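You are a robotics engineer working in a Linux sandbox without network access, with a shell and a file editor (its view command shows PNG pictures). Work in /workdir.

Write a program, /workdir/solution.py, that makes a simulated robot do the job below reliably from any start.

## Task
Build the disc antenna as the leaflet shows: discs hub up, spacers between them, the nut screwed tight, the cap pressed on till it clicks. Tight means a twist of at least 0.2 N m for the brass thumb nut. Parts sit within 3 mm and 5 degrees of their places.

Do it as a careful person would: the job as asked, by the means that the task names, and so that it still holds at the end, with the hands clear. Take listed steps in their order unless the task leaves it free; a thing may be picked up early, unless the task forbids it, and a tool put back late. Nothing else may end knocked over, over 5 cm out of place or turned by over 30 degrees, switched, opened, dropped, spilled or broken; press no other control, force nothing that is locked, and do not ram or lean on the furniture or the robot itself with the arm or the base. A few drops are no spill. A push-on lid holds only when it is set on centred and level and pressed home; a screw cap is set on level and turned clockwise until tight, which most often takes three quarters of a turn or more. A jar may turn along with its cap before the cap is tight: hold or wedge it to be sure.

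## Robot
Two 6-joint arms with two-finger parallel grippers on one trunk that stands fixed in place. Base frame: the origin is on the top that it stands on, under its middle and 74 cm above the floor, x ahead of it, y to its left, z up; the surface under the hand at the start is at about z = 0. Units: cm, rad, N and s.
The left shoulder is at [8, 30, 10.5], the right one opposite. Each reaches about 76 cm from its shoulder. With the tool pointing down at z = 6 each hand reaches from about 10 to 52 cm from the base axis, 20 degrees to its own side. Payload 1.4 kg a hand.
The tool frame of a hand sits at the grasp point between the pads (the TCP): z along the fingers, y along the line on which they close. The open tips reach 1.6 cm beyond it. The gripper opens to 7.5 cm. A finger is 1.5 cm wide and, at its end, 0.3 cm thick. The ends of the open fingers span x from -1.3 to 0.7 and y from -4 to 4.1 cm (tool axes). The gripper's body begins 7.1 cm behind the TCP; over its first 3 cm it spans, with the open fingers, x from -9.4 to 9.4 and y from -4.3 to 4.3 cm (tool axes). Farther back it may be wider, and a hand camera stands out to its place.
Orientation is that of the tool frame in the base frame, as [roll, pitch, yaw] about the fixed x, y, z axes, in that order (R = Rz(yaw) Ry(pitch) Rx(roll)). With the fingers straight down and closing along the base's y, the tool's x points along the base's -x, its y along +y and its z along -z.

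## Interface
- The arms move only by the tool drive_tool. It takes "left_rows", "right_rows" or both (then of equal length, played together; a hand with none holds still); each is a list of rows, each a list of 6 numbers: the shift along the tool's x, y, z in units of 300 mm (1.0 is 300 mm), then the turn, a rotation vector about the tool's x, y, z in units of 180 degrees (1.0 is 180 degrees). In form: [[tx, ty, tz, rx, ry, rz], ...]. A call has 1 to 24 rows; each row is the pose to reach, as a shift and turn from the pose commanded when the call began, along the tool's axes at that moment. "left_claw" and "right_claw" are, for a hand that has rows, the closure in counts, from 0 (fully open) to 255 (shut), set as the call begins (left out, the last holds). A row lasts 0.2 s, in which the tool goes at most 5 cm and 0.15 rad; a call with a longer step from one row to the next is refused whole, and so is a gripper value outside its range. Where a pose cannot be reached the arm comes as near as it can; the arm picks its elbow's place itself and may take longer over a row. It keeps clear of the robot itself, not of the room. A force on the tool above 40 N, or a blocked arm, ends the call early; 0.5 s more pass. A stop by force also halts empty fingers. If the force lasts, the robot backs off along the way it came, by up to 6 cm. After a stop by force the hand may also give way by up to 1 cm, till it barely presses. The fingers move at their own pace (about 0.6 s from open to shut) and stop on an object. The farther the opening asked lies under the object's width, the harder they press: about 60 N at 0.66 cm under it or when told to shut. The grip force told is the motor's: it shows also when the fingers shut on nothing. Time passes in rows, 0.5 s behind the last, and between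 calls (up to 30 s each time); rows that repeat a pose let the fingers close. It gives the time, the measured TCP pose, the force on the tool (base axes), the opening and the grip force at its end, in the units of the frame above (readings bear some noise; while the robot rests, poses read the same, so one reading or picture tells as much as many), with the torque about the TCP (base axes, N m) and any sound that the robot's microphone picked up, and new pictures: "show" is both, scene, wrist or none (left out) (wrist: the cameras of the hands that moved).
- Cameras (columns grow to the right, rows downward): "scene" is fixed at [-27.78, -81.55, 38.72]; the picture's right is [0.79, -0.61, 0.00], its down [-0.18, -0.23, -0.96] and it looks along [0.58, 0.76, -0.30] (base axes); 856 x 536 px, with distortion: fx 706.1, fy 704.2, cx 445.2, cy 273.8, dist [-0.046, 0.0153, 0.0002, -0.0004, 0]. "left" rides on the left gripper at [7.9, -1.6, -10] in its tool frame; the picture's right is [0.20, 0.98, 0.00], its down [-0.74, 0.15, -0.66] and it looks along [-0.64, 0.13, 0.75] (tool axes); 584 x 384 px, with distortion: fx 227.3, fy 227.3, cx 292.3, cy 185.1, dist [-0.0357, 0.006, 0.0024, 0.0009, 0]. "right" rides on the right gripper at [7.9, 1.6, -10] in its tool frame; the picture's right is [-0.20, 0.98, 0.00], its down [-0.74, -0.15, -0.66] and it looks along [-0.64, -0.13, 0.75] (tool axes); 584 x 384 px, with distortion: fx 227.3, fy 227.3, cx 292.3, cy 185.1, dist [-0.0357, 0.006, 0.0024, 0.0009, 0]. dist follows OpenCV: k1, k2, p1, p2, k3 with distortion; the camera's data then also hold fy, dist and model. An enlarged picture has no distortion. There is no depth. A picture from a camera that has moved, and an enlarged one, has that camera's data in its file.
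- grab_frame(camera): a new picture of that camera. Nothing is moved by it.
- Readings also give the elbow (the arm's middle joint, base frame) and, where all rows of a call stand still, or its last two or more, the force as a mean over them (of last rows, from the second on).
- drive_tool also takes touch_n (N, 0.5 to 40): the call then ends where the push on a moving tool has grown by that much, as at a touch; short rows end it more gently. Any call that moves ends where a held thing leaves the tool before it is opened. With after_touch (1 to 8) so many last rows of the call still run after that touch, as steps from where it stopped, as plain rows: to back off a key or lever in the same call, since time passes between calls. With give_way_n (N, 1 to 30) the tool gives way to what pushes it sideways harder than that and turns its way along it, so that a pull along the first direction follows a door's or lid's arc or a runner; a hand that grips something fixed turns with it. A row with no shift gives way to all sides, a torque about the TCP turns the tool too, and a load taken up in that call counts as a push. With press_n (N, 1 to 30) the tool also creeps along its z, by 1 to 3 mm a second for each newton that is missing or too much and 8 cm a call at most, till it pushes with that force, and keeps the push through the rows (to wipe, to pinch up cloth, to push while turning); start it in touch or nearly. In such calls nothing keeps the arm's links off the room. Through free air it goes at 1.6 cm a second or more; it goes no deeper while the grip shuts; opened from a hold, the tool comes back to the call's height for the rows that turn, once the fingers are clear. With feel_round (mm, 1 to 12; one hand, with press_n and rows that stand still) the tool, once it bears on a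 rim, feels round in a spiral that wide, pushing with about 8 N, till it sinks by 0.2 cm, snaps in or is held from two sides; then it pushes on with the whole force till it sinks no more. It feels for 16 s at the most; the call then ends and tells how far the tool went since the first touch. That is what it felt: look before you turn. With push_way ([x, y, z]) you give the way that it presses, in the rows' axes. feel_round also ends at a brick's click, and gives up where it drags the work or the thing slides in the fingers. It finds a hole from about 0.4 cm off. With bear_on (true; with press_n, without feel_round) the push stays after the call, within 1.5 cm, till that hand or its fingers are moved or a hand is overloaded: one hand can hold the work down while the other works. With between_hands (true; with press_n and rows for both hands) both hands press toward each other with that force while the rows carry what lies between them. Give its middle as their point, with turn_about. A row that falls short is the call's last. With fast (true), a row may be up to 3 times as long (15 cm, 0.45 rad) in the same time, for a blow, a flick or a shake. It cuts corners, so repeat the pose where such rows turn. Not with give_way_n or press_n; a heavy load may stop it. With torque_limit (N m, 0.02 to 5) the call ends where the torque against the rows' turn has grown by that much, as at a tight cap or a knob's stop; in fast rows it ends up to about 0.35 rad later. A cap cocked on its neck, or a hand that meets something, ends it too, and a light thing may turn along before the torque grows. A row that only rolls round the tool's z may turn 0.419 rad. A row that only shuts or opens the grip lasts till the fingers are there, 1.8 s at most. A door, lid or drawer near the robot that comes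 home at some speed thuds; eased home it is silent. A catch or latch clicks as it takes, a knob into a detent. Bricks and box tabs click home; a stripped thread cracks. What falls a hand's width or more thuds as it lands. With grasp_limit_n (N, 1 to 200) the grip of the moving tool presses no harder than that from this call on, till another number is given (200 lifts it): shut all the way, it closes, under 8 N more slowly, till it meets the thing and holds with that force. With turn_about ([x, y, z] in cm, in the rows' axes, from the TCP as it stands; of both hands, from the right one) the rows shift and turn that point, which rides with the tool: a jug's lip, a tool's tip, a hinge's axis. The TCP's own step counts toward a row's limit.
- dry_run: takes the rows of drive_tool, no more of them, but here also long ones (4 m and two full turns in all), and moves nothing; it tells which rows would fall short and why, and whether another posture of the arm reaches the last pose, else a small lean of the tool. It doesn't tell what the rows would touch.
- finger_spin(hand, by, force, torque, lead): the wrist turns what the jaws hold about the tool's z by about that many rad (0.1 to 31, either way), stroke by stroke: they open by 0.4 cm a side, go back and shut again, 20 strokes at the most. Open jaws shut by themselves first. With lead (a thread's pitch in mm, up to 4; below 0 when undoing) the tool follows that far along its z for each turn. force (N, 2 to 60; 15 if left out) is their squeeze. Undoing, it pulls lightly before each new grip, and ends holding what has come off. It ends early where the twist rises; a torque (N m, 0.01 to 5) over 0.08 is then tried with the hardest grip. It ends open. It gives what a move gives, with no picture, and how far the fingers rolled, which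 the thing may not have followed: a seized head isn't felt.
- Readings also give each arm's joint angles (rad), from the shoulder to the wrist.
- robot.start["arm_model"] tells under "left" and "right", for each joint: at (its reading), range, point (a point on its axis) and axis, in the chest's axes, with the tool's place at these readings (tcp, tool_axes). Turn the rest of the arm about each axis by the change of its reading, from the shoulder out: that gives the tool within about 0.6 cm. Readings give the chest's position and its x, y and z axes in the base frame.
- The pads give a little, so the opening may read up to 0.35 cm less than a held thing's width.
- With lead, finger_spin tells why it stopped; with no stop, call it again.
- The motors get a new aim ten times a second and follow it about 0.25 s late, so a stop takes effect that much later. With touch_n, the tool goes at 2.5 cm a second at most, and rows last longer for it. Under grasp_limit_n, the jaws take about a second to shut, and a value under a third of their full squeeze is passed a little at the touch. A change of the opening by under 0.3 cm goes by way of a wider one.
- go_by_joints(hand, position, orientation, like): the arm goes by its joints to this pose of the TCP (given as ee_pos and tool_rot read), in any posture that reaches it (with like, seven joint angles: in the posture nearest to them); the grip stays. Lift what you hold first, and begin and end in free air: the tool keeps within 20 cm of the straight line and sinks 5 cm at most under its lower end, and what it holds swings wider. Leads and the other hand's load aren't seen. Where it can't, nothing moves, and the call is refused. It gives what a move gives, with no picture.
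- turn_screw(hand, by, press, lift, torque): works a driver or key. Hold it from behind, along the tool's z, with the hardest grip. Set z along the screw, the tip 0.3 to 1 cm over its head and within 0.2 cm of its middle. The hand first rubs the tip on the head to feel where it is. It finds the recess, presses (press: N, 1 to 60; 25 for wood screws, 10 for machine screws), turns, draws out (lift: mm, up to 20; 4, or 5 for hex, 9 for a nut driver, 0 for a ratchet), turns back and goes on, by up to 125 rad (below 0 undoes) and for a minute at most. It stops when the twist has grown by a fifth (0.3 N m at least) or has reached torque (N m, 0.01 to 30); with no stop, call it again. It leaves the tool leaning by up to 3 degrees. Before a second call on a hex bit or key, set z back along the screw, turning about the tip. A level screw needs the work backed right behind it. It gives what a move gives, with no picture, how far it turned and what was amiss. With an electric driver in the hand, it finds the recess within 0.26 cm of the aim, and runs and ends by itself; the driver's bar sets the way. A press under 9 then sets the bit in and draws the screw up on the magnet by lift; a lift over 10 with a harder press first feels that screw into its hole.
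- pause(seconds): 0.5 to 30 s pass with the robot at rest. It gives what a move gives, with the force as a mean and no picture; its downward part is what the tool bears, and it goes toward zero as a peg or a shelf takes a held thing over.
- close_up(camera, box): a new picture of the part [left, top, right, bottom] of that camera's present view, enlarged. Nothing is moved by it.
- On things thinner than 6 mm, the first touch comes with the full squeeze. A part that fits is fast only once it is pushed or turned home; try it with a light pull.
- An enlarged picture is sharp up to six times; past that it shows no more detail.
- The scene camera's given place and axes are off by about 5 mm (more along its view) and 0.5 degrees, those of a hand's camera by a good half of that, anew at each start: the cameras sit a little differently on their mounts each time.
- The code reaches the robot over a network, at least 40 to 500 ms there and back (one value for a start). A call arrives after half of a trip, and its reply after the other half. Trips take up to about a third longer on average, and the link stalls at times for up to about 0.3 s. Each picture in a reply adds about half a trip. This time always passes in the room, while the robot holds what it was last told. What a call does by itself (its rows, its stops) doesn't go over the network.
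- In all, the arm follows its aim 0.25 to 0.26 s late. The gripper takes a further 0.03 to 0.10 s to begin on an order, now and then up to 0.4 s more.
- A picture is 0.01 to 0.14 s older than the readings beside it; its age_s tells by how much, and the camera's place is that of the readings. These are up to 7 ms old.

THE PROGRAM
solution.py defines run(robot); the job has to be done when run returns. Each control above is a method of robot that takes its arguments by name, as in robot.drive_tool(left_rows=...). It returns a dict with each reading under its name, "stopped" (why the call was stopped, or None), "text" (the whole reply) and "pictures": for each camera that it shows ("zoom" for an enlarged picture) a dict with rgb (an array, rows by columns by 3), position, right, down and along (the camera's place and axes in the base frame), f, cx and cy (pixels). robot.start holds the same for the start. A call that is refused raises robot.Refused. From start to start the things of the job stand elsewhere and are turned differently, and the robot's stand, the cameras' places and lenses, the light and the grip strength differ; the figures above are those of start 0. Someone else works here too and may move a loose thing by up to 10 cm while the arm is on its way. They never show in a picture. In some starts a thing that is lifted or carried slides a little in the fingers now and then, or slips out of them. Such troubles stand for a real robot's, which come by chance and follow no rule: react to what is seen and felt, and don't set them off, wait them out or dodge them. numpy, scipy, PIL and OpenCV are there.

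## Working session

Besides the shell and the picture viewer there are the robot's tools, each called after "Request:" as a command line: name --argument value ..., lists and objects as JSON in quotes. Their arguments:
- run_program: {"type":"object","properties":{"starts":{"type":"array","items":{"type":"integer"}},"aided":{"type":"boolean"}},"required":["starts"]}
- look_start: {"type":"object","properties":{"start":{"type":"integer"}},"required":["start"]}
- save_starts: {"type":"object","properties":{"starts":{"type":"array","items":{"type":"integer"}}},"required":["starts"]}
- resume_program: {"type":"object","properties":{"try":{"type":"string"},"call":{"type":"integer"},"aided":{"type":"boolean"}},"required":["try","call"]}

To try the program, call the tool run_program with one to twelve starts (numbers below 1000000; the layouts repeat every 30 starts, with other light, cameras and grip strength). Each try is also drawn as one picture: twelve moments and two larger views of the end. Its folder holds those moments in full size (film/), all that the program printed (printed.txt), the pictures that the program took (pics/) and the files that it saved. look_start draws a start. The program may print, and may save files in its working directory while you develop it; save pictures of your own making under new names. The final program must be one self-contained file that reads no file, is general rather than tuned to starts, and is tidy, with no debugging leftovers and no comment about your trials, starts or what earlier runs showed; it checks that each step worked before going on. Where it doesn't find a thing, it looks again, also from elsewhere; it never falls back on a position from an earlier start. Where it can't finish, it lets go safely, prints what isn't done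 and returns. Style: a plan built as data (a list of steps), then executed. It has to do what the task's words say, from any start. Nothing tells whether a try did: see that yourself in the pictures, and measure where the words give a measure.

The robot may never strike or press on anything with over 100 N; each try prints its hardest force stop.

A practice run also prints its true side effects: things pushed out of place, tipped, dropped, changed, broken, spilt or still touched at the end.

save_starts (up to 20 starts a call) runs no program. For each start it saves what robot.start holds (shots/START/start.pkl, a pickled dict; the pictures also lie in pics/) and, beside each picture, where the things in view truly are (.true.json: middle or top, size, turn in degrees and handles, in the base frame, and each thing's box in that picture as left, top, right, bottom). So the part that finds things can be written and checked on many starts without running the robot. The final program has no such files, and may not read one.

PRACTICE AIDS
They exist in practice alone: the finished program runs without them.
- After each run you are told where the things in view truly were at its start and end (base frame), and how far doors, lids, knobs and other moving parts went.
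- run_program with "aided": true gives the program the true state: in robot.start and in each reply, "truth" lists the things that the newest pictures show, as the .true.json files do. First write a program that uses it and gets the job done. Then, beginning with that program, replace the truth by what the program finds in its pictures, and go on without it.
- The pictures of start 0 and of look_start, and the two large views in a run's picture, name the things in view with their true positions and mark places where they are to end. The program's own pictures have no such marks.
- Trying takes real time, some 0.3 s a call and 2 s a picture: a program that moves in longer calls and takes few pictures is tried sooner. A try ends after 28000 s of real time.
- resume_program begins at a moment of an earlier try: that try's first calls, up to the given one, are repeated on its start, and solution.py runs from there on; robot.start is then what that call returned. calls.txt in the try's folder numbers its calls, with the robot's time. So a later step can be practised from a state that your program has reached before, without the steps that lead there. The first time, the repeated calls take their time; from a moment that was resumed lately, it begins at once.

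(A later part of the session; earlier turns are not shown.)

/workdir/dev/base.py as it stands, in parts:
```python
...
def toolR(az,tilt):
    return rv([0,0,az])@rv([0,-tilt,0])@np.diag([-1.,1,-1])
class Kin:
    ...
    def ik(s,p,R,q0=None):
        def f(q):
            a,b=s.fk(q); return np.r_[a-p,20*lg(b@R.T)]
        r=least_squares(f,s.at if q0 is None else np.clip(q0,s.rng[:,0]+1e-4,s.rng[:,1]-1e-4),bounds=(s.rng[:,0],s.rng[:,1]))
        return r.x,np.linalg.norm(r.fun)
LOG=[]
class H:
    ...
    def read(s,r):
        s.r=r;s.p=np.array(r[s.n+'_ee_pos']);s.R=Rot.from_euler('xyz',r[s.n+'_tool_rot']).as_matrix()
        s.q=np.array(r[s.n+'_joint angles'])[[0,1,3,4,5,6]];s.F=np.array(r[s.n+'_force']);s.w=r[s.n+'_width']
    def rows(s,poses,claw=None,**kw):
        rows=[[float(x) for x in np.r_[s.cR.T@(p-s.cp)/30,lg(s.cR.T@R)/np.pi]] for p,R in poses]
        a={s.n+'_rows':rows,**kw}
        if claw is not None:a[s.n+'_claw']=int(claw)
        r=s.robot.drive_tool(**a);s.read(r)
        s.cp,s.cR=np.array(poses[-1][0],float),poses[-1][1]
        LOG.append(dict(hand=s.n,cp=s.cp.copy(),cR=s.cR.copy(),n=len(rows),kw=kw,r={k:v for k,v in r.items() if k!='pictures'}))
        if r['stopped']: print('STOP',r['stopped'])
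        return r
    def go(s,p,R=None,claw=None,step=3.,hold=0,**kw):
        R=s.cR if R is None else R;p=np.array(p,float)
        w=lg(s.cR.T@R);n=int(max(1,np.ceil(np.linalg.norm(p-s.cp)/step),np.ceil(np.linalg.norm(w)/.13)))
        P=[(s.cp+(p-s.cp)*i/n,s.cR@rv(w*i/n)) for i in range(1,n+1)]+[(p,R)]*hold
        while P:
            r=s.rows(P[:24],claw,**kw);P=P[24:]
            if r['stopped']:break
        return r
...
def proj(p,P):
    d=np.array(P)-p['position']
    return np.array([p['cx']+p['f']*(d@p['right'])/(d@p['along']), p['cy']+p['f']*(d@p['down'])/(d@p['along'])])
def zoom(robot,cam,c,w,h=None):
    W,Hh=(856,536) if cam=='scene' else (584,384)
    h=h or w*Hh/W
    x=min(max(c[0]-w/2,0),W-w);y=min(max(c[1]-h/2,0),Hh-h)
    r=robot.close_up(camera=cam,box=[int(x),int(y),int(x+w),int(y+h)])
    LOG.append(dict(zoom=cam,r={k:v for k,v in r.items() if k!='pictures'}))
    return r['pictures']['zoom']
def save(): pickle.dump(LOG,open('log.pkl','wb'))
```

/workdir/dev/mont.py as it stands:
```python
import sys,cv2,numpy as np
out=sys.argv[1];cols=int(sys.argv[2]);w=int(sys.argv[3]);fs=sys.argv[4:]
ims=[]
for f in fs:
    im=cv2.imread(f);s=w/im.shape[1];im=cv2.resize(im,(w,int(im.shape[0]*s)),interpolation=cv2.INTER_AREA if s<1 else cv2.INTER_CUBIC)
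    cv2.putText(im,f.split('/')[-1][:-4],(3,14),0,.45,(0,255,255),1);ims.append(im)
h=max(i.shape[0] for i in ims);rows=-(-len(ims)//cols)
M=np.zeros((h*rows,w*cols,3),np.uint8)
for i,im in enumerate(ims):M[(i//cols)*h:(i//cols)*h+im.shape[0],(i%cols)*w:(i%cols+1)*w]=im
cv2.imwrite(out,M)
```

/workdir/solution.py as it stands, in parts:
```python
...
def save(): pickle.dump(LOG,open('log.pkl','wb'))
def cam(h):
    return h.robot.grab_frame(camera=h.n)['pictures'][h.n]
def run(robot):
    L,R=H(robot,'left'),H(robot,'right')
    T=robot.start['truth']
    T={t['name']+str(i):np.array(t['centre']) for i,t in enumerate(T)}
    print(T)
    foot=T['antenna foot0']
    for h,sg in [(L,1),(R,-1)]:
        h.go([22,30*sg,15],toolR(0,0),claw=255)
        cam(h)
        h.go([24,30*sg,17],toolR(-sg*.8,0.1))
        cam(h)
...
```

View /workdir/runs/008_start9/pics/057_zoom.png

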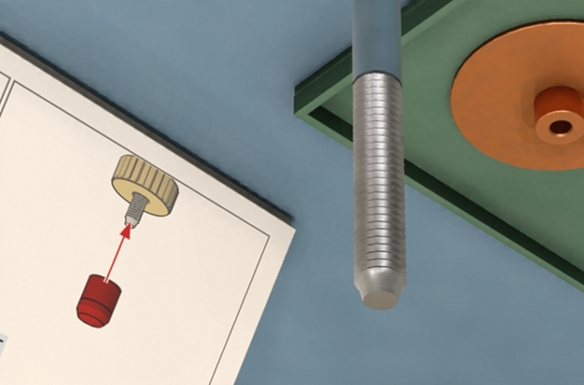

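```bash
cd /workdir; cat runs/008_start9/pics/057_zoom.json; cat runs/008_start9/pics/056_right.json; python3 -c "
import cv2,numpy as np
np.set_printoptions(linewidth=220)
im=cv2.imread('runs/008_start9/pics/057_zoom.png');print(im.shape)
for y in [40,130,230]:
    a=im[y:y+26].mean(0)
    print(y);print(a[345:362].T.round().astype(int));print(a[393:412].T.round().astype(int))
"
```

```text
{"position": [19.95, -3.81, 29.28], "right": [-0.8139, 0.559, 0.1586], "down": [0.3241, 0.2102, 0.9224], "along": [0.4822, 0.8021, -0.3523], "f": 1334.2, "cx": 582.7, "cy": 549.9, "age_s": 0.113}{"position": [19.96, -3.79, 29.27], "right": [-0.8141, 0.5587, 0.1586], "down": [0.3233, 0.2093, 0.9229], "along": [0.4823, 0.8026, -0.351], "f": 227.3, "cx": 292.3, "cy": 185.1, "fy": 227.3, "dist": [-0.0357, 0.006, 0.0024, 0.0009, 0], "model": "radial", "age_s": 0.111}(385, 584, 3)
40
[[ 60  58  56  53  54  52  62 107 135 131 129 126 124 123 121 119 118]
 [ 64  61  61  58  60  58  66 108 132 127 124 121 118 116 114 111 110]
 [ 48  46  45  43  45  43  53  98 125 120 116 113 108 104 100  97  95]]
[[116 114 111 108 105 100  98  96  97  95  93  92  91  91  91  91  91  92  92]
 [107 106 105 104 102 101 101 104 110 114 115 115 115 114 115 114 115 115 116]
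 [ 88  87  87  87  87  86  87  89  93  94  93  92  92  92  92  91  91  92  92]]
130
[[ 92  89  86  84  81  78  72  84 117 130 123 118 114 112 110 108 107]
 [100  97  95  93  91  88  82  94 126 138 131 126 123 121 119 117 116]
 [ 80  77  75  74  72  70  67  84 124 142 137 132 129 127 126 124 123]]
[[ 84  85  87  90  94  96  97  98  97  95  90  87  86  85  86  87  87  87  87]
 [ 88  90  92  96 100 102 104 105 104 105 105 106 107 107 108 109 109 109 110]
 [ 92  94  97 100 104 107 108 109 107 103  96  90  87  86  86  87  87  87  87]]
230
[[147 148 148 148 148 147 147 144 139 133 123 116 113 110 108 106 104]
 [135 135 135 135 135 134 134 134 134 134 130 125 122 119 117 115 113]
 [112 112 111 111 111 111 112 114 122 131 134 131 128 126 124 123 121]]
[[ 82  81  79  77  78  82  86  89  92  93  95 101 122 143 149 149 149 149 149]
 [ 86  85  83  82  83  87  91  95  97  99 101 104 118 133 136 136 136 136 136]
 [ 89  88  86  85  87  91  95  99 101 103 104 103 110 117 115 114 114 114 114]]
```

```bash
cd /workdir; python3 - <<'EOF'
s=open('dev/base.py').read()
s=s.replace("""        if r['stopped']: print('STOP',r['stopped'])
""","""        s.short='out of reach' in r['text']
        if r['stopped'] or s.short:
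            print('STOP',r['stopped'],[l for l in r['text'].split('\\n') if 'reach' in l]);s.cp,s.cR=s.p.copy(),s.R.copy()
""").replace("if r['stopped']:break","if r['stopped'] or s.short:break")
s=s.replace("""    LOG.append(dict(zoom=cam,r={k:v for k,v in r.items() if k!='pictures'}))
""","""    LOG.append(dict(zoom=cam,n=robot._n,r={k:v for k,v in r.items() if k!='pictures'}))
""")
s+='''
def cam(h):
    r=h.robot.grab_frame(camera=h.n)
    LOG.append(dict(grab=h.n,n=h.robot._n,r={k:v for k,v in r.items() if k!='pictures'}))
    return r['pictures'][h.n]
def pick_az(h,P,tilt):
    b=np.array([6,30 if h.n=='left' else -30]);rad=np.arctan2(P[1]-b[1],P[0]-b[0])
    for d in sorted(np.arange(-1.6,1.61,.1),key=abs):
        az=rad+d;u=np.array([np.cos(az),np.sin(az)])
        if np.linalg.norm(P[:2]-12.5*u-b)>12.5 and abs((P[:2]-12.5*u)[1])>20 and h.kin.ik(P+[0,0,1.5],toolR(az,tilt))[1]<.01: return az
    return rad
'''
open('dev/base.py','w').write(s)
EOF
cat > dev/e3.py <<'EOF'
def run(robot):
    L,R=H(robot,'left'),H(robot,'right')
    TT=robot.start['truth'];LOG.append(dict(truth=TT,model=robot.start['arm_model']))
    foot=np.array(TT[0]['centre'])
    for h,sg in [(L,1),(R,-1)]:
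        for p,az,t in [([34,30*sg,17],0,.1),([24,30*sg,17],0,0),([22,30*sg,15],-sg*.6,0),([26,34*sg,16],sg*.5,0.1),([26,30*sg,17],-sg*.9,.1),([30,30*sg,12],0,0.4)]:
            h.go(p,toolR(az,t),claw=255);cam(h)
        for t in TT:
            k=t['name'];P=np.array(t['centre'])
            if P[1]*sg<0 or 'foot' in k or 'tray' in k or 'lead' in k or 'leaf' in k: continue
            az=pick_az(h,P,np.radians(35))
            h.go(P+[0,0,8],toolR(az,np.radians(35)),claw=100)
            u=np.array([np.cos(az),np.sin(az),0])
            h.go(P+[0,0,5.5])
            c=cam(h)
            zoom(robot,h.n,proj(c,P),260 if 'large' in k else 200 if 'disc' in k else 130)
            LOG[-1]['what']=t
            h.go(P+[0,0,9])
        az=np.arctan2(foot[1]-30*sg,foot[0]-6);u=np.array([np.cos(az),np.sin(az),0])
        tip=np.array([foot[0],foot[1],20.7])
        T=np.radians(42 if np.hypot(foot[1]-30*sg,foot[0]-6)>47 else 35)
        h.go([30,30*sg,20],toolR(0,T))
        h.go([30,30*sg,26],toolR(0,T))
        h.go(tip-u*6+[0,0,5],toolR(az,T));c=cam(h)
        h.go(tip-u*8+[0,0,-1],toolR(az,T));c=cam(h);zoom(robot,h.n,proj(c,tip*[1,1,0.1]),180)
        h.go(tip-u*6+[0,0,3],toolR(az,T));c=cam(h)
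        for d in [[0,0,0],[.5,0,0],[0,.5,0],[0,0,0]]:
            h.go(tip+[0,0,4]+d,toolR(az,T))
            c=cam(h);zoom(robot,h.n,proj(c,tip-[0,0,1]),97);LOG[-1]['what']='rod'
        h.go(tip-u*6+[0,0,5])
        h.go([30,30*sg,26],toolR(0,T))
        h.go([26,32*sg,17],toolR(0,0.2))
    save()
EOF
cat dev/base.py dev/e3.py > solution.py
```

```text
(no output)
```

Request:
run_program --starts '[9,16,2]' --aided true

```text
start 9: the program ran to its end; ended at 125 s after 137 calls; force stops 0; side effects: none; picture: runs/009_start9/film.png
truly, at the start (base frame, cm): antenna foot middle [28.7, 5.8, 10.4], turned 148.0 degrees; large silver disc middle [35.0, 35.4, 1.0], turned -83.0 degrees; short white spacer middle [24.7, -17.1, 1.0], turned -180.0 degrees; copper disc middle [37.4, 25.0, 1.0], turned -83.0 degrees; short white spacer middle [24.1, -25.8, 1.0], turned -91.0 degrees; gold disc middle [23.3, 35.2, 1.0], turned -83.0 degrees; long black spacer middle [24.0, -32.8, 1.4], turned -91.0 degrees; small silver disc middle [23.8, 23.0, 1.0], turned -83.0 degrees; long black spacer middle [30.8, -18.9, 1.4], turned -91.0 degrees; small silver disc middle [26.2, 29.0, 1.0], turned -173.0 degrees; long black spacer middle [30.7, -25.9, 1.4], turned -91.0 degrees; small silver disc middle [38.0, -19.1, 1.0], turned 148.0 degrees; brass thumb nut middle [38.7, -27.2, 1.1], turned -91.0 degrees; red tip cap middle [38.6, -33.4, 1.2], turned -91.0 degrees; spacer tray middle [31.9, -25.9, 0.6], turned -91.0 degrees; disc tray middle [30.2, 30.0, 0.6], turned -83.0 degrees
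truly, at the end (base frame, cm): antenna foot middle [28.7, 5.8, 10.4], turned 148.0 degrees; large silver disc middle [35.0, 35.4, 1.0], turned -83.0 degrees; short white spacer middle [24.7, -17.1, 1.0], turned -180.0 degrees; copper disc middle [37.4, 25.0, 1.0], turned -83.0 degrees; short white spacer middle [24.1, -25.8, 1.0], turned -91.0 degrees; gold disc middle [23.3, 35.2, 1.0], turned -83.0 degrees; long black spacer middle [24.0, -32.8, 1.4], turned -91.0 degrees; small silver disc middle [23.8, 23.0, 1.0], turned -83.0 degrees; long black spacer middle [30.8, -18.9, 1.4], turned -91.0 degrees; small silver disc middle [26.2, 29.0, 1.0], turned -173.0 degrees; long black spacer middle [30.7, -25.9, 1.4], turned -91.0 degrees; small silver disc middle [38.0, -19.1, 1.0], turned 148.0 degrees; brass thumb nut middle [38.7, -27.2, 1.1], turned -91.0 degrees; red tip cap middle [38.6, -33.4, 1.2], turned -91.0 degrees; disc tray middle [30.2, 30.0, 0.6], turned -83.0 degrees; spacer tray middle [31.9, -25.9, 0.6], turned -91.0 degrees
STOP None ["right hand out of reach, approached as far as the arm can: row 4 (row 4: the arm would meet the robot's body; short by 0.3 cm and 0.07 rad)"]

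start 16: the program ran to its end; ended at 98 s after 132 calls; force stops 0; side effects: none; picture: runs/009_start16/film.png
truly, at the start (base frame, cm): antenna foot middle [42.0, 7.1, 10.4], turned 92.0 degrees; large silver disc middle [39.5, 35.3, 1.0], turned -84.0 degrees; copper disc middle [41.7, 24.9, 1.0], turned -84.0 degrees; short white spacer middle [27.8, -24.9, 1.0], turned -88.0 degrees; gold disc middle [27.7, 35.2, 1.0], turned -84.0 degrees; long black spacer middle [28.0, -31.9, 1.4], turned -88.0 degrees; small silver disc middle [27.5, 21.1, 1.0], turned 37.0 degrees; long black spacer middle [32.5, -19.4, 1.4], turned 26.0 degrees; small silver disc middle [32.5, 28.5, 1.0], turned -84.0 degrees; long black spacer middle [34.4, -24.7, 1.4], turned -88.0 degrees; small silver disc middle [40.1, -17.6, 1.0], turned 161.0 degrees; brass thumb nut middle [42.4, -25.6, 1.1], turned -88.0 degrees; red tip cap middle [42.6, -31.8, 1.2], turned -88.0 degrees; disc tray middle [34.5, 29.9, 0.6], turned -84.0 degrees; spacer tray middle [35.6, -24.7, 0.6], turned -88.0 degrees; blue test lead middle [38.0, 47.5, 0.3]
truly, at the end (base frame, cm): antenna foot middle [42.0, 7.1, 10.4], turned 92.0 degrees; large silver disc middle [39.5, 35.3, 1.0], turned -84.0 degrees; short white spacer middle [27.5, -18.0, 1.0], turned -88.0 degrees; copper disc middle [41.7, 24.9, 1.0], turned -84.0 degrees; short white spacer middle [27.8, -24.9, 1.0], turned -88.0 degrees; gold disc middle [27.7, 35.2, 1.0], turned -84.0 degrees; long black spacer middle [28.0, -31.9, 1.4], turned -88.0 degrees; small silver disc middle [27.5, 21.1, 1.0], turned 37.0 degrees; long black spacer middle [32.5, -19.4, 1.4], turned 26.0 degrees; small silver disc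 middle [32.5, 28.5, 1.0], turned -84.0 degrees; long black spacer middle [34.4, -24.7, 1.4], turned -88.0 degrees; small silver disc middle [40.1, -17.6, 1.0], turned 161.0 degrees; brass thumb nut middle [42.4, -25.6, 1.1], turned -88.0 degrees; red tip cap middle [42.6, -31.8, 1.2], turned -88.0 degrees; disc tray middle [34.5, 29.9, 0.6], turned -84.0 degrees; spacer tray middle [35.6, -24.7, 0.6], turned -88.0 degrees

start 2: the program ran to its end; ended at 105 s after 137 calls; force stops 0; side effects: none; picture: runs/009_start2/film.png
truly, at the start (base frame, cm): antenna foot middle [21.3, -12.8, 10.4], turned 173.0 degrees; large silver disc middle [30.8, 23.8, 1.0], turned -85.0 degrees; short white spacer middle [17.8, -32.5, 1.0], turned -90.0 degrees; copper disc middle [32.8, 13.4, 1.0], turned -85.0 degrees; short white spacer middle [17.8, -39.5, 1.0], turned -90.0 degrees; gold disc middle [19.0, 24.0, 1.0], turned -85.0 degrees; long black spacer middle [17.8, -46.5, 1.4], turned -90.0 degrees; small silver disc middle [19.1, 11.8, 1.0], turned -85.0 degrees; long black spacer middle [24.4, -32.5, 1.4], turned -90.0 degrees; small silver disc middle [23.6, 17.2, 1.0], turned -85.0 degrees; long black spacer middle [24.4, -39.5, 1.4], turned -90.0 degrees; small silver disc middle [34.2, -34.4, 1.0], turned -157.0 degrees; brass thumb nut middle [33.7, -40.1, 1.1], turned 156.0 degrees; red tip cap middle [32.4, -46.9, 1.2], turned -90.0 degrees; blue test lead middle [28.0, 37.5, 0.3]; spacer tray middle [25.6, -39.5, 0.6], turned -90.0 degrees
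truly, at the end (base frame, cm): antenna foot middle [21.3, -12.8, 10.4], turned 173.0 degrees; large silver disc middle [30.8, 23.8, 1.0], turned -85.0 degrees; short white spacer middle [17.8, -32.5, 1.0], turned -90.0 degrees; copper disc middle [32.8, 13.4, 1.0], turned -85.0 degrees; short white spacer middle [17.8, -39.6, 1.0], turned -90.0 degrees; gold disc middle [19.0, 24.0, 1.0], turned -85.0 degrees; long black spacer middle [17.8, -46.5, 1.4], turned -90.0 degrees; small silver disc middle [19.1, 11.8, 1.0], turned -85.0 degrees; long black spacer middle [24.4, -32.5, 1.4], turned -90.0 degrees; small silver disc middle [23.6, 17.2, 1.0], turned -85.0 degrees; long black spacer middle [24.4, -39.5, 1.4], turned -90.0 degrees; small silver disc middle [34.2, -34.4, 1.0], turned -157.0 degrees; brass thumb nut middle [33.7, -40.1, 1.1], turned 156.0 degrees; red tip cap middle [32.4, -46.9, 1.2], turned -90.0 degrees; blue test lead middle [28.0, 37.5, 0.3]; spacer tray middle [25.6, -39.5, 0.6], turned -90.0 degrees
STOP None ["right hand out of reach, approached as far as the arm can: row 1 (row 1: the arm would meet the robot's body; short by 1.2 cm and 0.0 rad)"]
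```

```bash
cd /workdir; cat > /tmp/t.py <<'EOF'
import sys,json,glob;sys.path.insert(0,'dev')
from base import *
fs=[]
for s in [16]:
    d=f'runs/009_start{s}'
    L=pickle.load(open(d+'/log.pkl','rb'))
    for e in L:
        if 'what' in e: fs.append(f"{d}/pics/{e['n']:03d}_zoom.png")
print(' '.join(fs))
EOF
python3 dev/mont.py /tmp/a.png 4 400 $(python3 /tmp/t.py)
```

```text
[ WARN:0@0.007] global loadsave.cpp:275 findDecoder imread_('runs/009_start16/pics/017_zoom.png'): can't open/read file: check file path/integrity
Traceback (most recent call last):
  File "/workdir/dev/mont.py", line 5, in <module>
    im=cv2.imread(f);s=w/im.shape[1];im=cv2.resize(im,(w,int(im.shape[0]*s)),interpolation=cv2.INTER_AREA if s<1 else cv2.INTER_CUBIC)
                         ^^^^^^^^
AttributeError: 'NoneType' object has no attribute 'shape'
```

View /tmp/a.png

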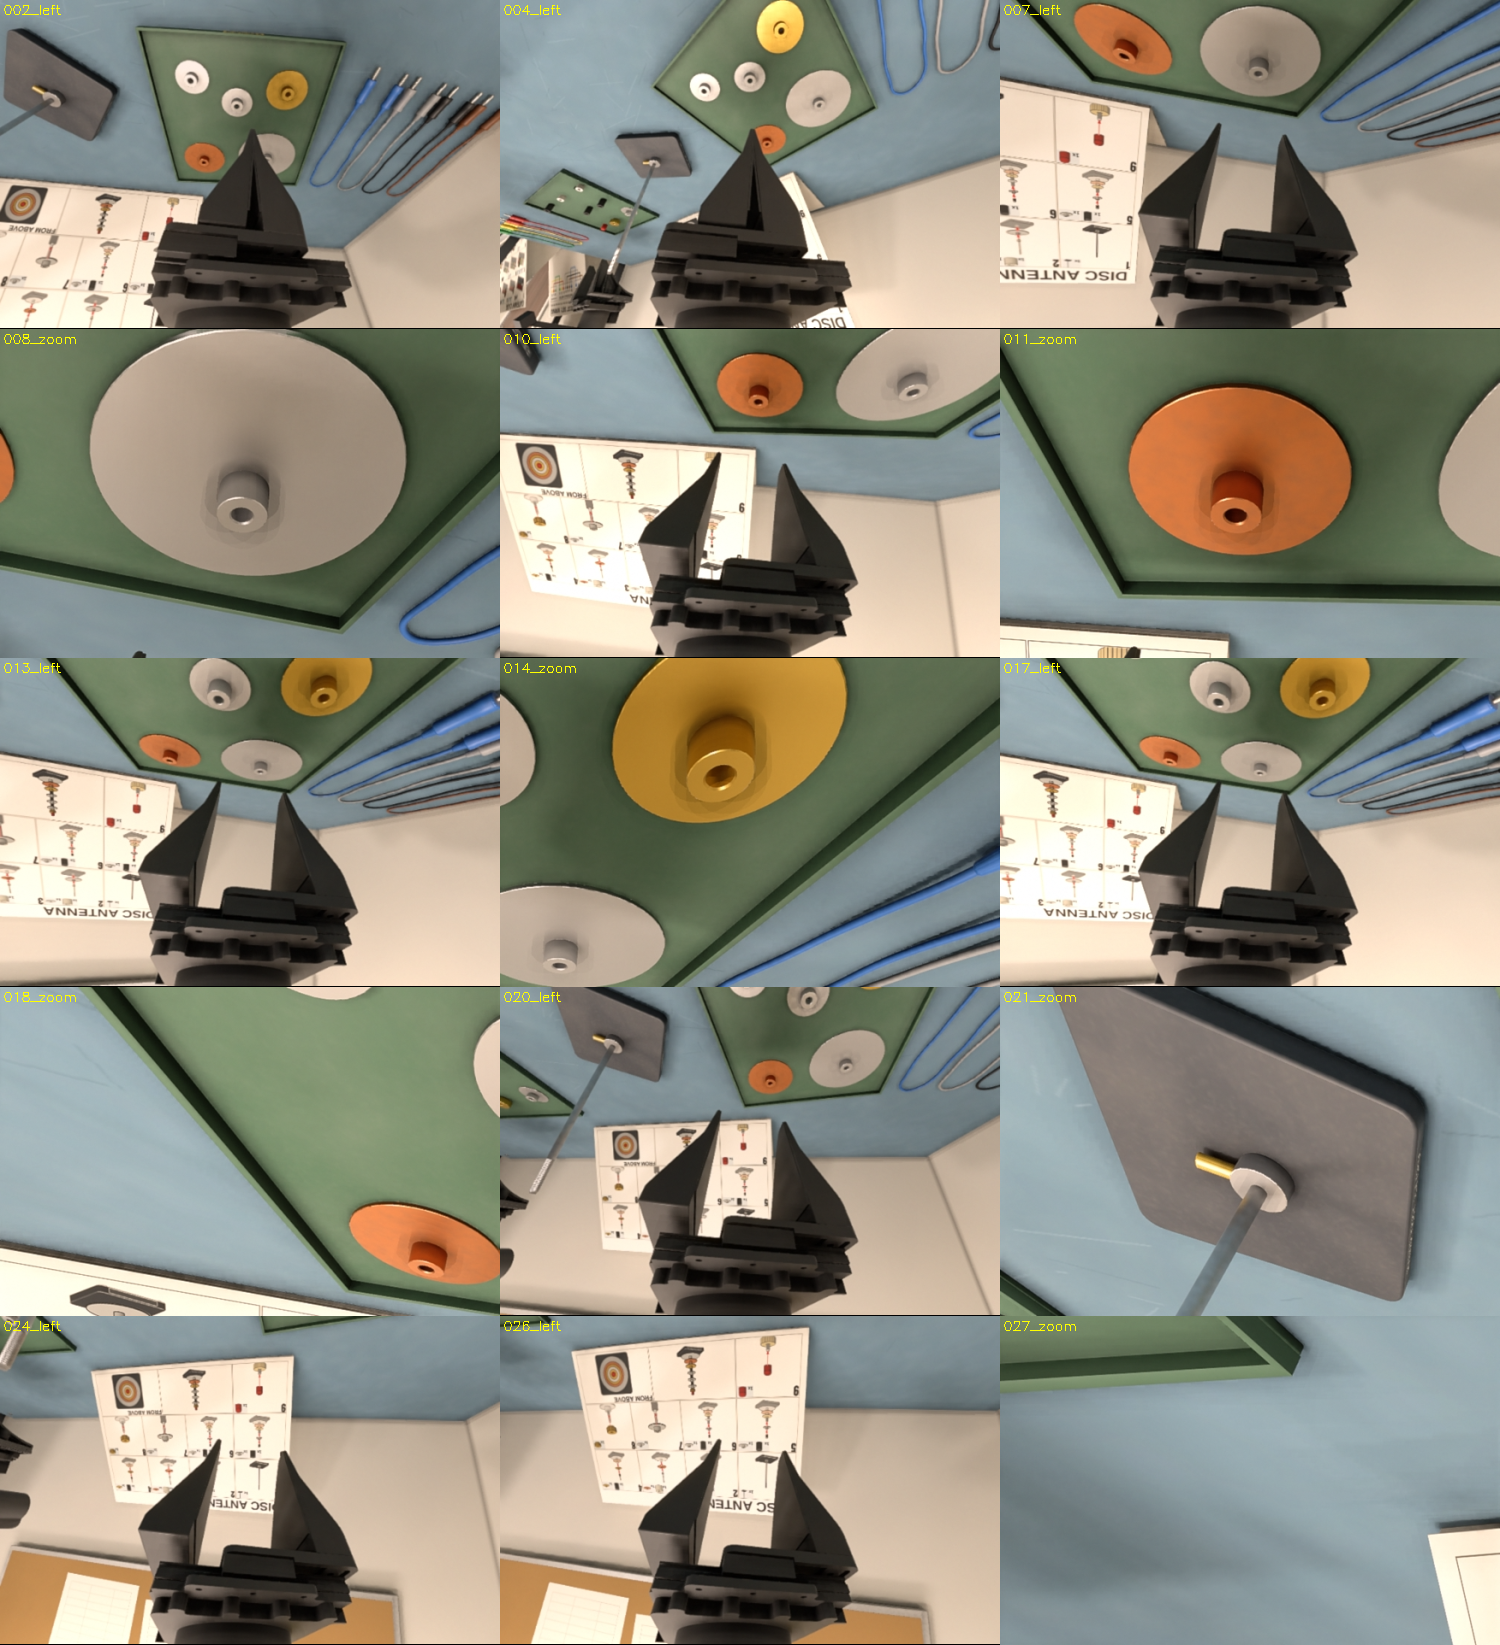

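```bash
cd /workdir; sed -i 's/n=robot._n,//; s/n=h.robot._n,//' dev/base.py; cat > dev/load.py <<'EOF'
import json,glob,pickle,cv2,numpy as np
def pic(f):
    p=json.load(open(f[:-4]+'.json'))
    for k in ['position','right','down','along','dist']:
        if k in p:p[k]=np.array(p[k],float)
    p['rgb']=cv2.imread(f)[...,::-1].copy();p['file']=f
    return p
def load(d):
    L=pickle.load(open(d+'/log.pkl','rb'))
    fs=sorted([f for f in glob.glob(d+'/pics/*.png') if '/000_' not in f],key=lambda f:int(f.split('/')[-1].split('_')[0]))
    E=[e for e in L if 'zoom' in e or 'grab' in e]
    assert len(E)==len(fs),(len(E),len(fs))
    for e,f in zip(E,fs):e['file']=f
    last=None
    for e in L:
        if 'cp' in e:last=e['r']
        elif 'file' in e:e['state']=last
    return L,E
EOF
cat > /tmp/t.py <<'EOF'
import sys;sys.path.insert(0,'dev')
from load import *
L,E=load('runs/009_start16')
print(' '.join(e['file'] for e in E if 'what' in e))
EOF
rm /tmp/a.png; python3 dev/mont.py /tmp/a.png 5 330 $(python3 /tmp/t.py); python3 -c "
import sys;sys.path.insert(0,'dev')
from load import *
L,E=load('runs/009_start16');print(E[0]['r'].keys(),E[0]['r']['text'][:300])"
```

```text
dict_keys(['stopped', 'text', 'taken', 'truth']) taken
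```

View /tmp/a.png

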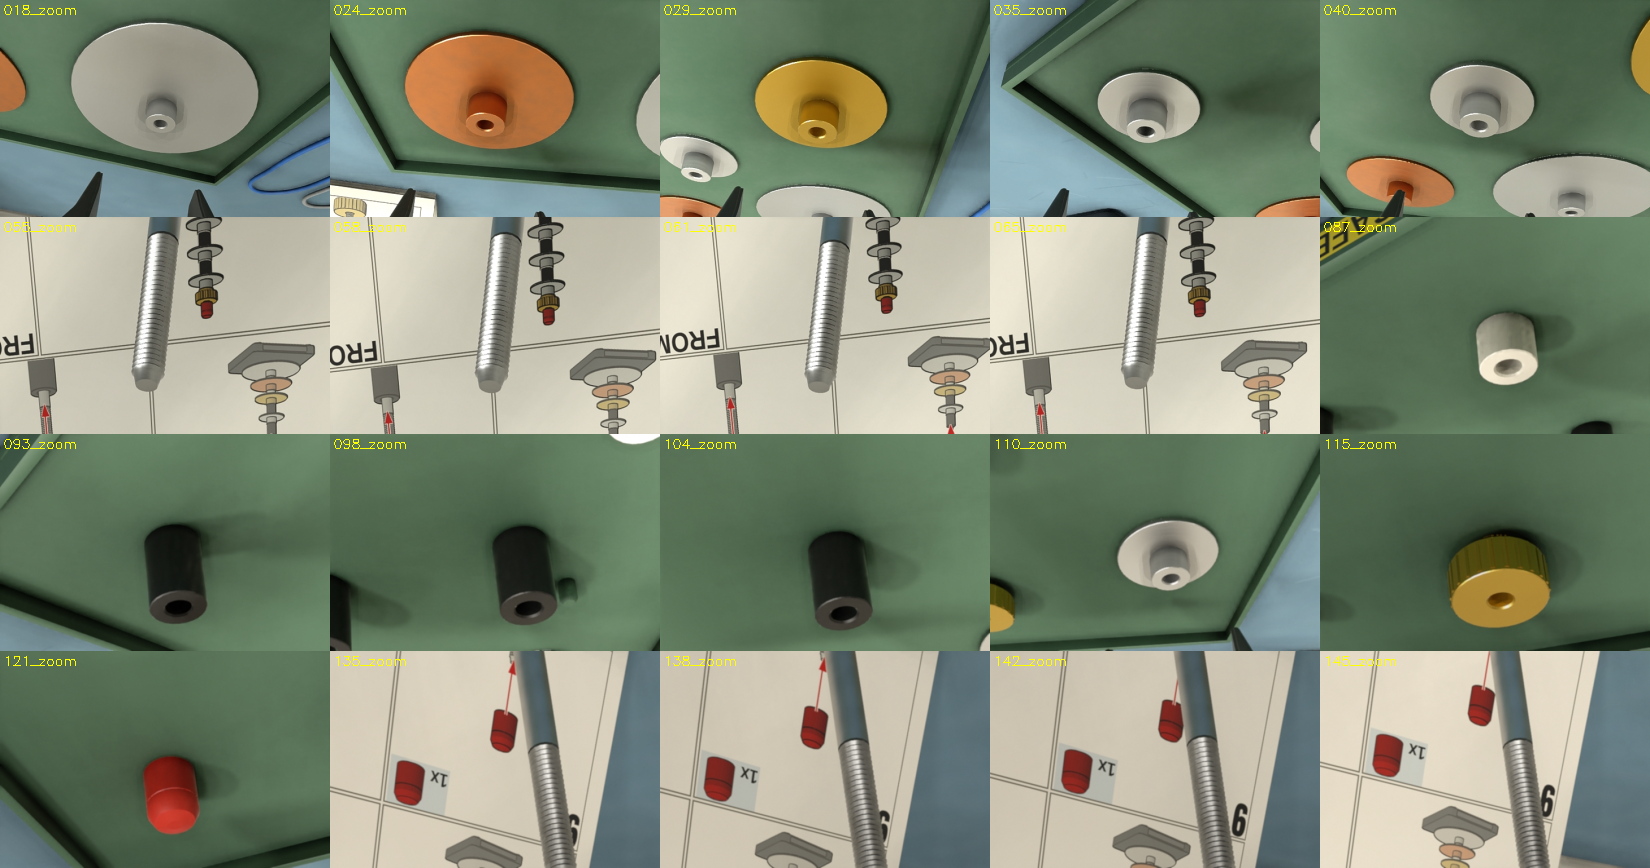

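```bash
cd /workdir; python3 -c "
import cv2,numpy as np
M=np.zeros((6*130,10*150*1+0,3),np.uint8)
ims=[]
for s in range(30):
    for c in ['left','right']:
        im=cv2.imread(f'shots/{s}/pics/000_{c}.png')
        ims.append(cv2.resize(im[:250,40:544],(200,100),interpolation=cv2.INTER_AREA))
ims+= [ims[0]*0]*4
cv2.imwrite('/tmp/a.png',np.vstack([np.hstack(ims[i*8:i*8+8]) for i in range(8)]))
"
```

```text
(no output)
```

View /tmp/a.png

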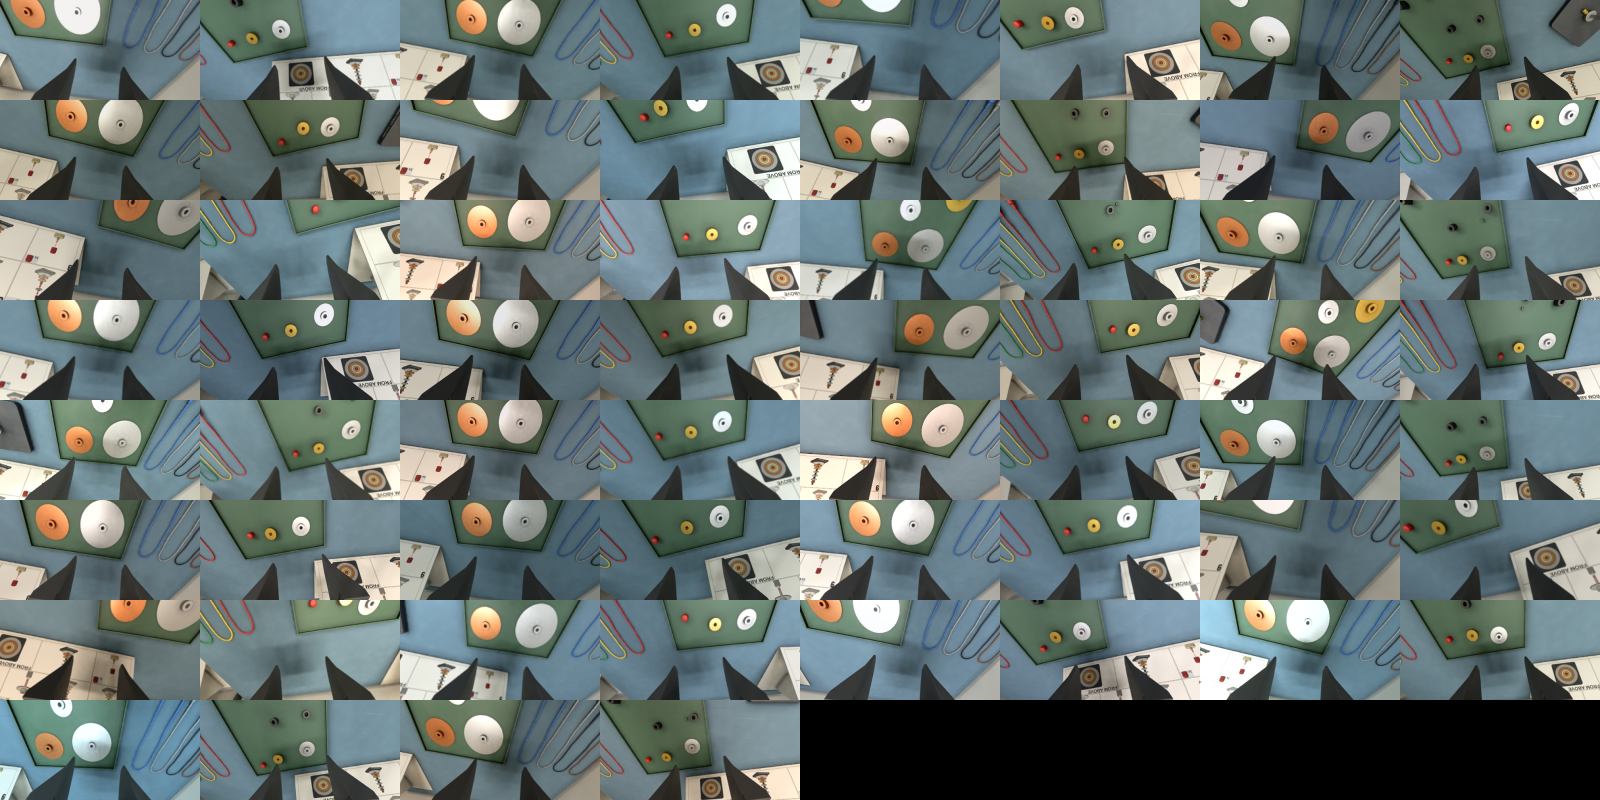

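```bash
cd /workdir; cat > /tmp/t.py <<'EOF'
import sys,json;sys.path.insert(0,'dev')
from load import *
np.set_printoptions(precision=2,suppress=True,linewidth=200)
S={}
def ch(px):
    px=px.reshape(-1,3).astype(float)+3
    return np.median(np.stack([np.log(px[:,0]/px[:,1]),np.log(px[:,2]/px[:,1]),np.log(px.mean(1))],1),0)
for s in range(30):
    for c in ['left','right']:
        p=pic(f'shots/{s}/pics/000_{c}.png');im=p['rgb']
        f=im[:140].reshape(-1,3).astype(float)+3;u=np.log(f[:,0]/f[:,1]);v=np.log(f[:,2]/f[:,1])
        g=ch(im[335:375,230:350])
        S.setdefault('grip_raw',[]).append(g)
        blue=(u-g[0]<-.1)&(v-g[1]>-.02);t=ch(im[:140].reshape(-1,3)[blue])
        S.setdefault('table_raw',[]).append(t);S.setdefault('table-grip',[]).append(t-g)
        green=(u-g[0]<-.15)&(v-g[1]<-.1)
        if green.sum()>500:S.setdefault('tray-table',[]).append(ch(im[:140].reshape(-1,3)[green])-t)
        for x in json.load(open(f'shots/{s}/pics/000_{c}.true.json'))['things']:
            if 'box' in x and min(x['box'])>0 and 'lead' not in x['name'] and 'tray' not in x['name']:
                l,tp,r,b=x['box'];w=r-l;h=b-tp
                S.setdefault(x['name']+'-table',[]).append(ch(im[tp+h//4:b-h//4,l+w//4:r-w//4])-t)
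for k,v in S.items():
    v=np.array(v);print(k,len(v),'mean',v.mean(0),'sd',v.std(0),'min',v.min(0),'max',v.max(0))
EOF
python3 /tmp/t.py
```

```text
grip_raw 60 mean [ 0.03 -0.08  3.59] sd [0.05 0.05 0.25] min [-0.15 -0.19  2.93] max [0.17 0.02 4.1 ]
table_raw 60 mean [-0.2   0.08  4.84] sd [0.04 0.03 0.12] min [-0.35  0.01  4.54] max [-0.11  0.15  5.08]
table-grip 60 mean [-0.24  0.16  1.25] sd [0.02 0.02 0.25] min [-0.28  0.11  0.88] max [-0.2   0.21  1.92]
tray-table 60 mean [-0.01 -0.29 -0.28] sd [0.01 0.01 0.14] min [-0.04 -0.34 -0.48] max [ 0.01 -0.27  0.02]
small silver disc-table 26 mean [ 0.21 -0.11  0.41] sd [0.01 0.02 0.27] min [ 0.18 -0.16 -0.19] max [ 0.23 -0.07  0.75]
brass thumb nut-table 27 mean [ 0.39 -0.89  0.08] sd [0.07 0.17 0.26] min [ 0.2  -1.19 -0.4 ] max [ 0.44 -0.41  0.61]
red tip cap-table 29 mean [ 1.43 -0.31 -0.44] sd [0.2  0.08 0.33] min [ 1.07 -0.45 -0.92] max [ 1.75 -0.17  0.14]
large silver disc-table 13 mean [ 0.22 -0.13  0.43] sd [0.01 0.01 0.24] min [ 0.21 -0.15  0.03] max [ 0.24 -0.1   0.83]
copper disc-table 18 mean [ 0.63 -0.57  0.12] sd [0.1  0.08 0.18] min [ 0.39 -0.66 -0.25] max [ 0.71 -0.4   0.41]
long black spacer-table 14 mean [ 0.2  -0.18 -1.24] sd [0.02 0.03 0.4 ] min [ 0.13 -0.26 -2.  ] max [ 0.24 -0.13 -0.7 ]
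antenna foot-table 2 mean [-0.06  0.05 -1.51] sd [0.02 0.01 0.06] min [-0.08  0.04 -1.57] max [-0.04  0.05 -1.46]
antenna leaflet-table 2 mean [ 0.24 -0.18  0.06] sd [0.01 0.02 0.11] min [ 0.23 -0.2  -0.06] max [ 0.25 -0.16  0.17]
```

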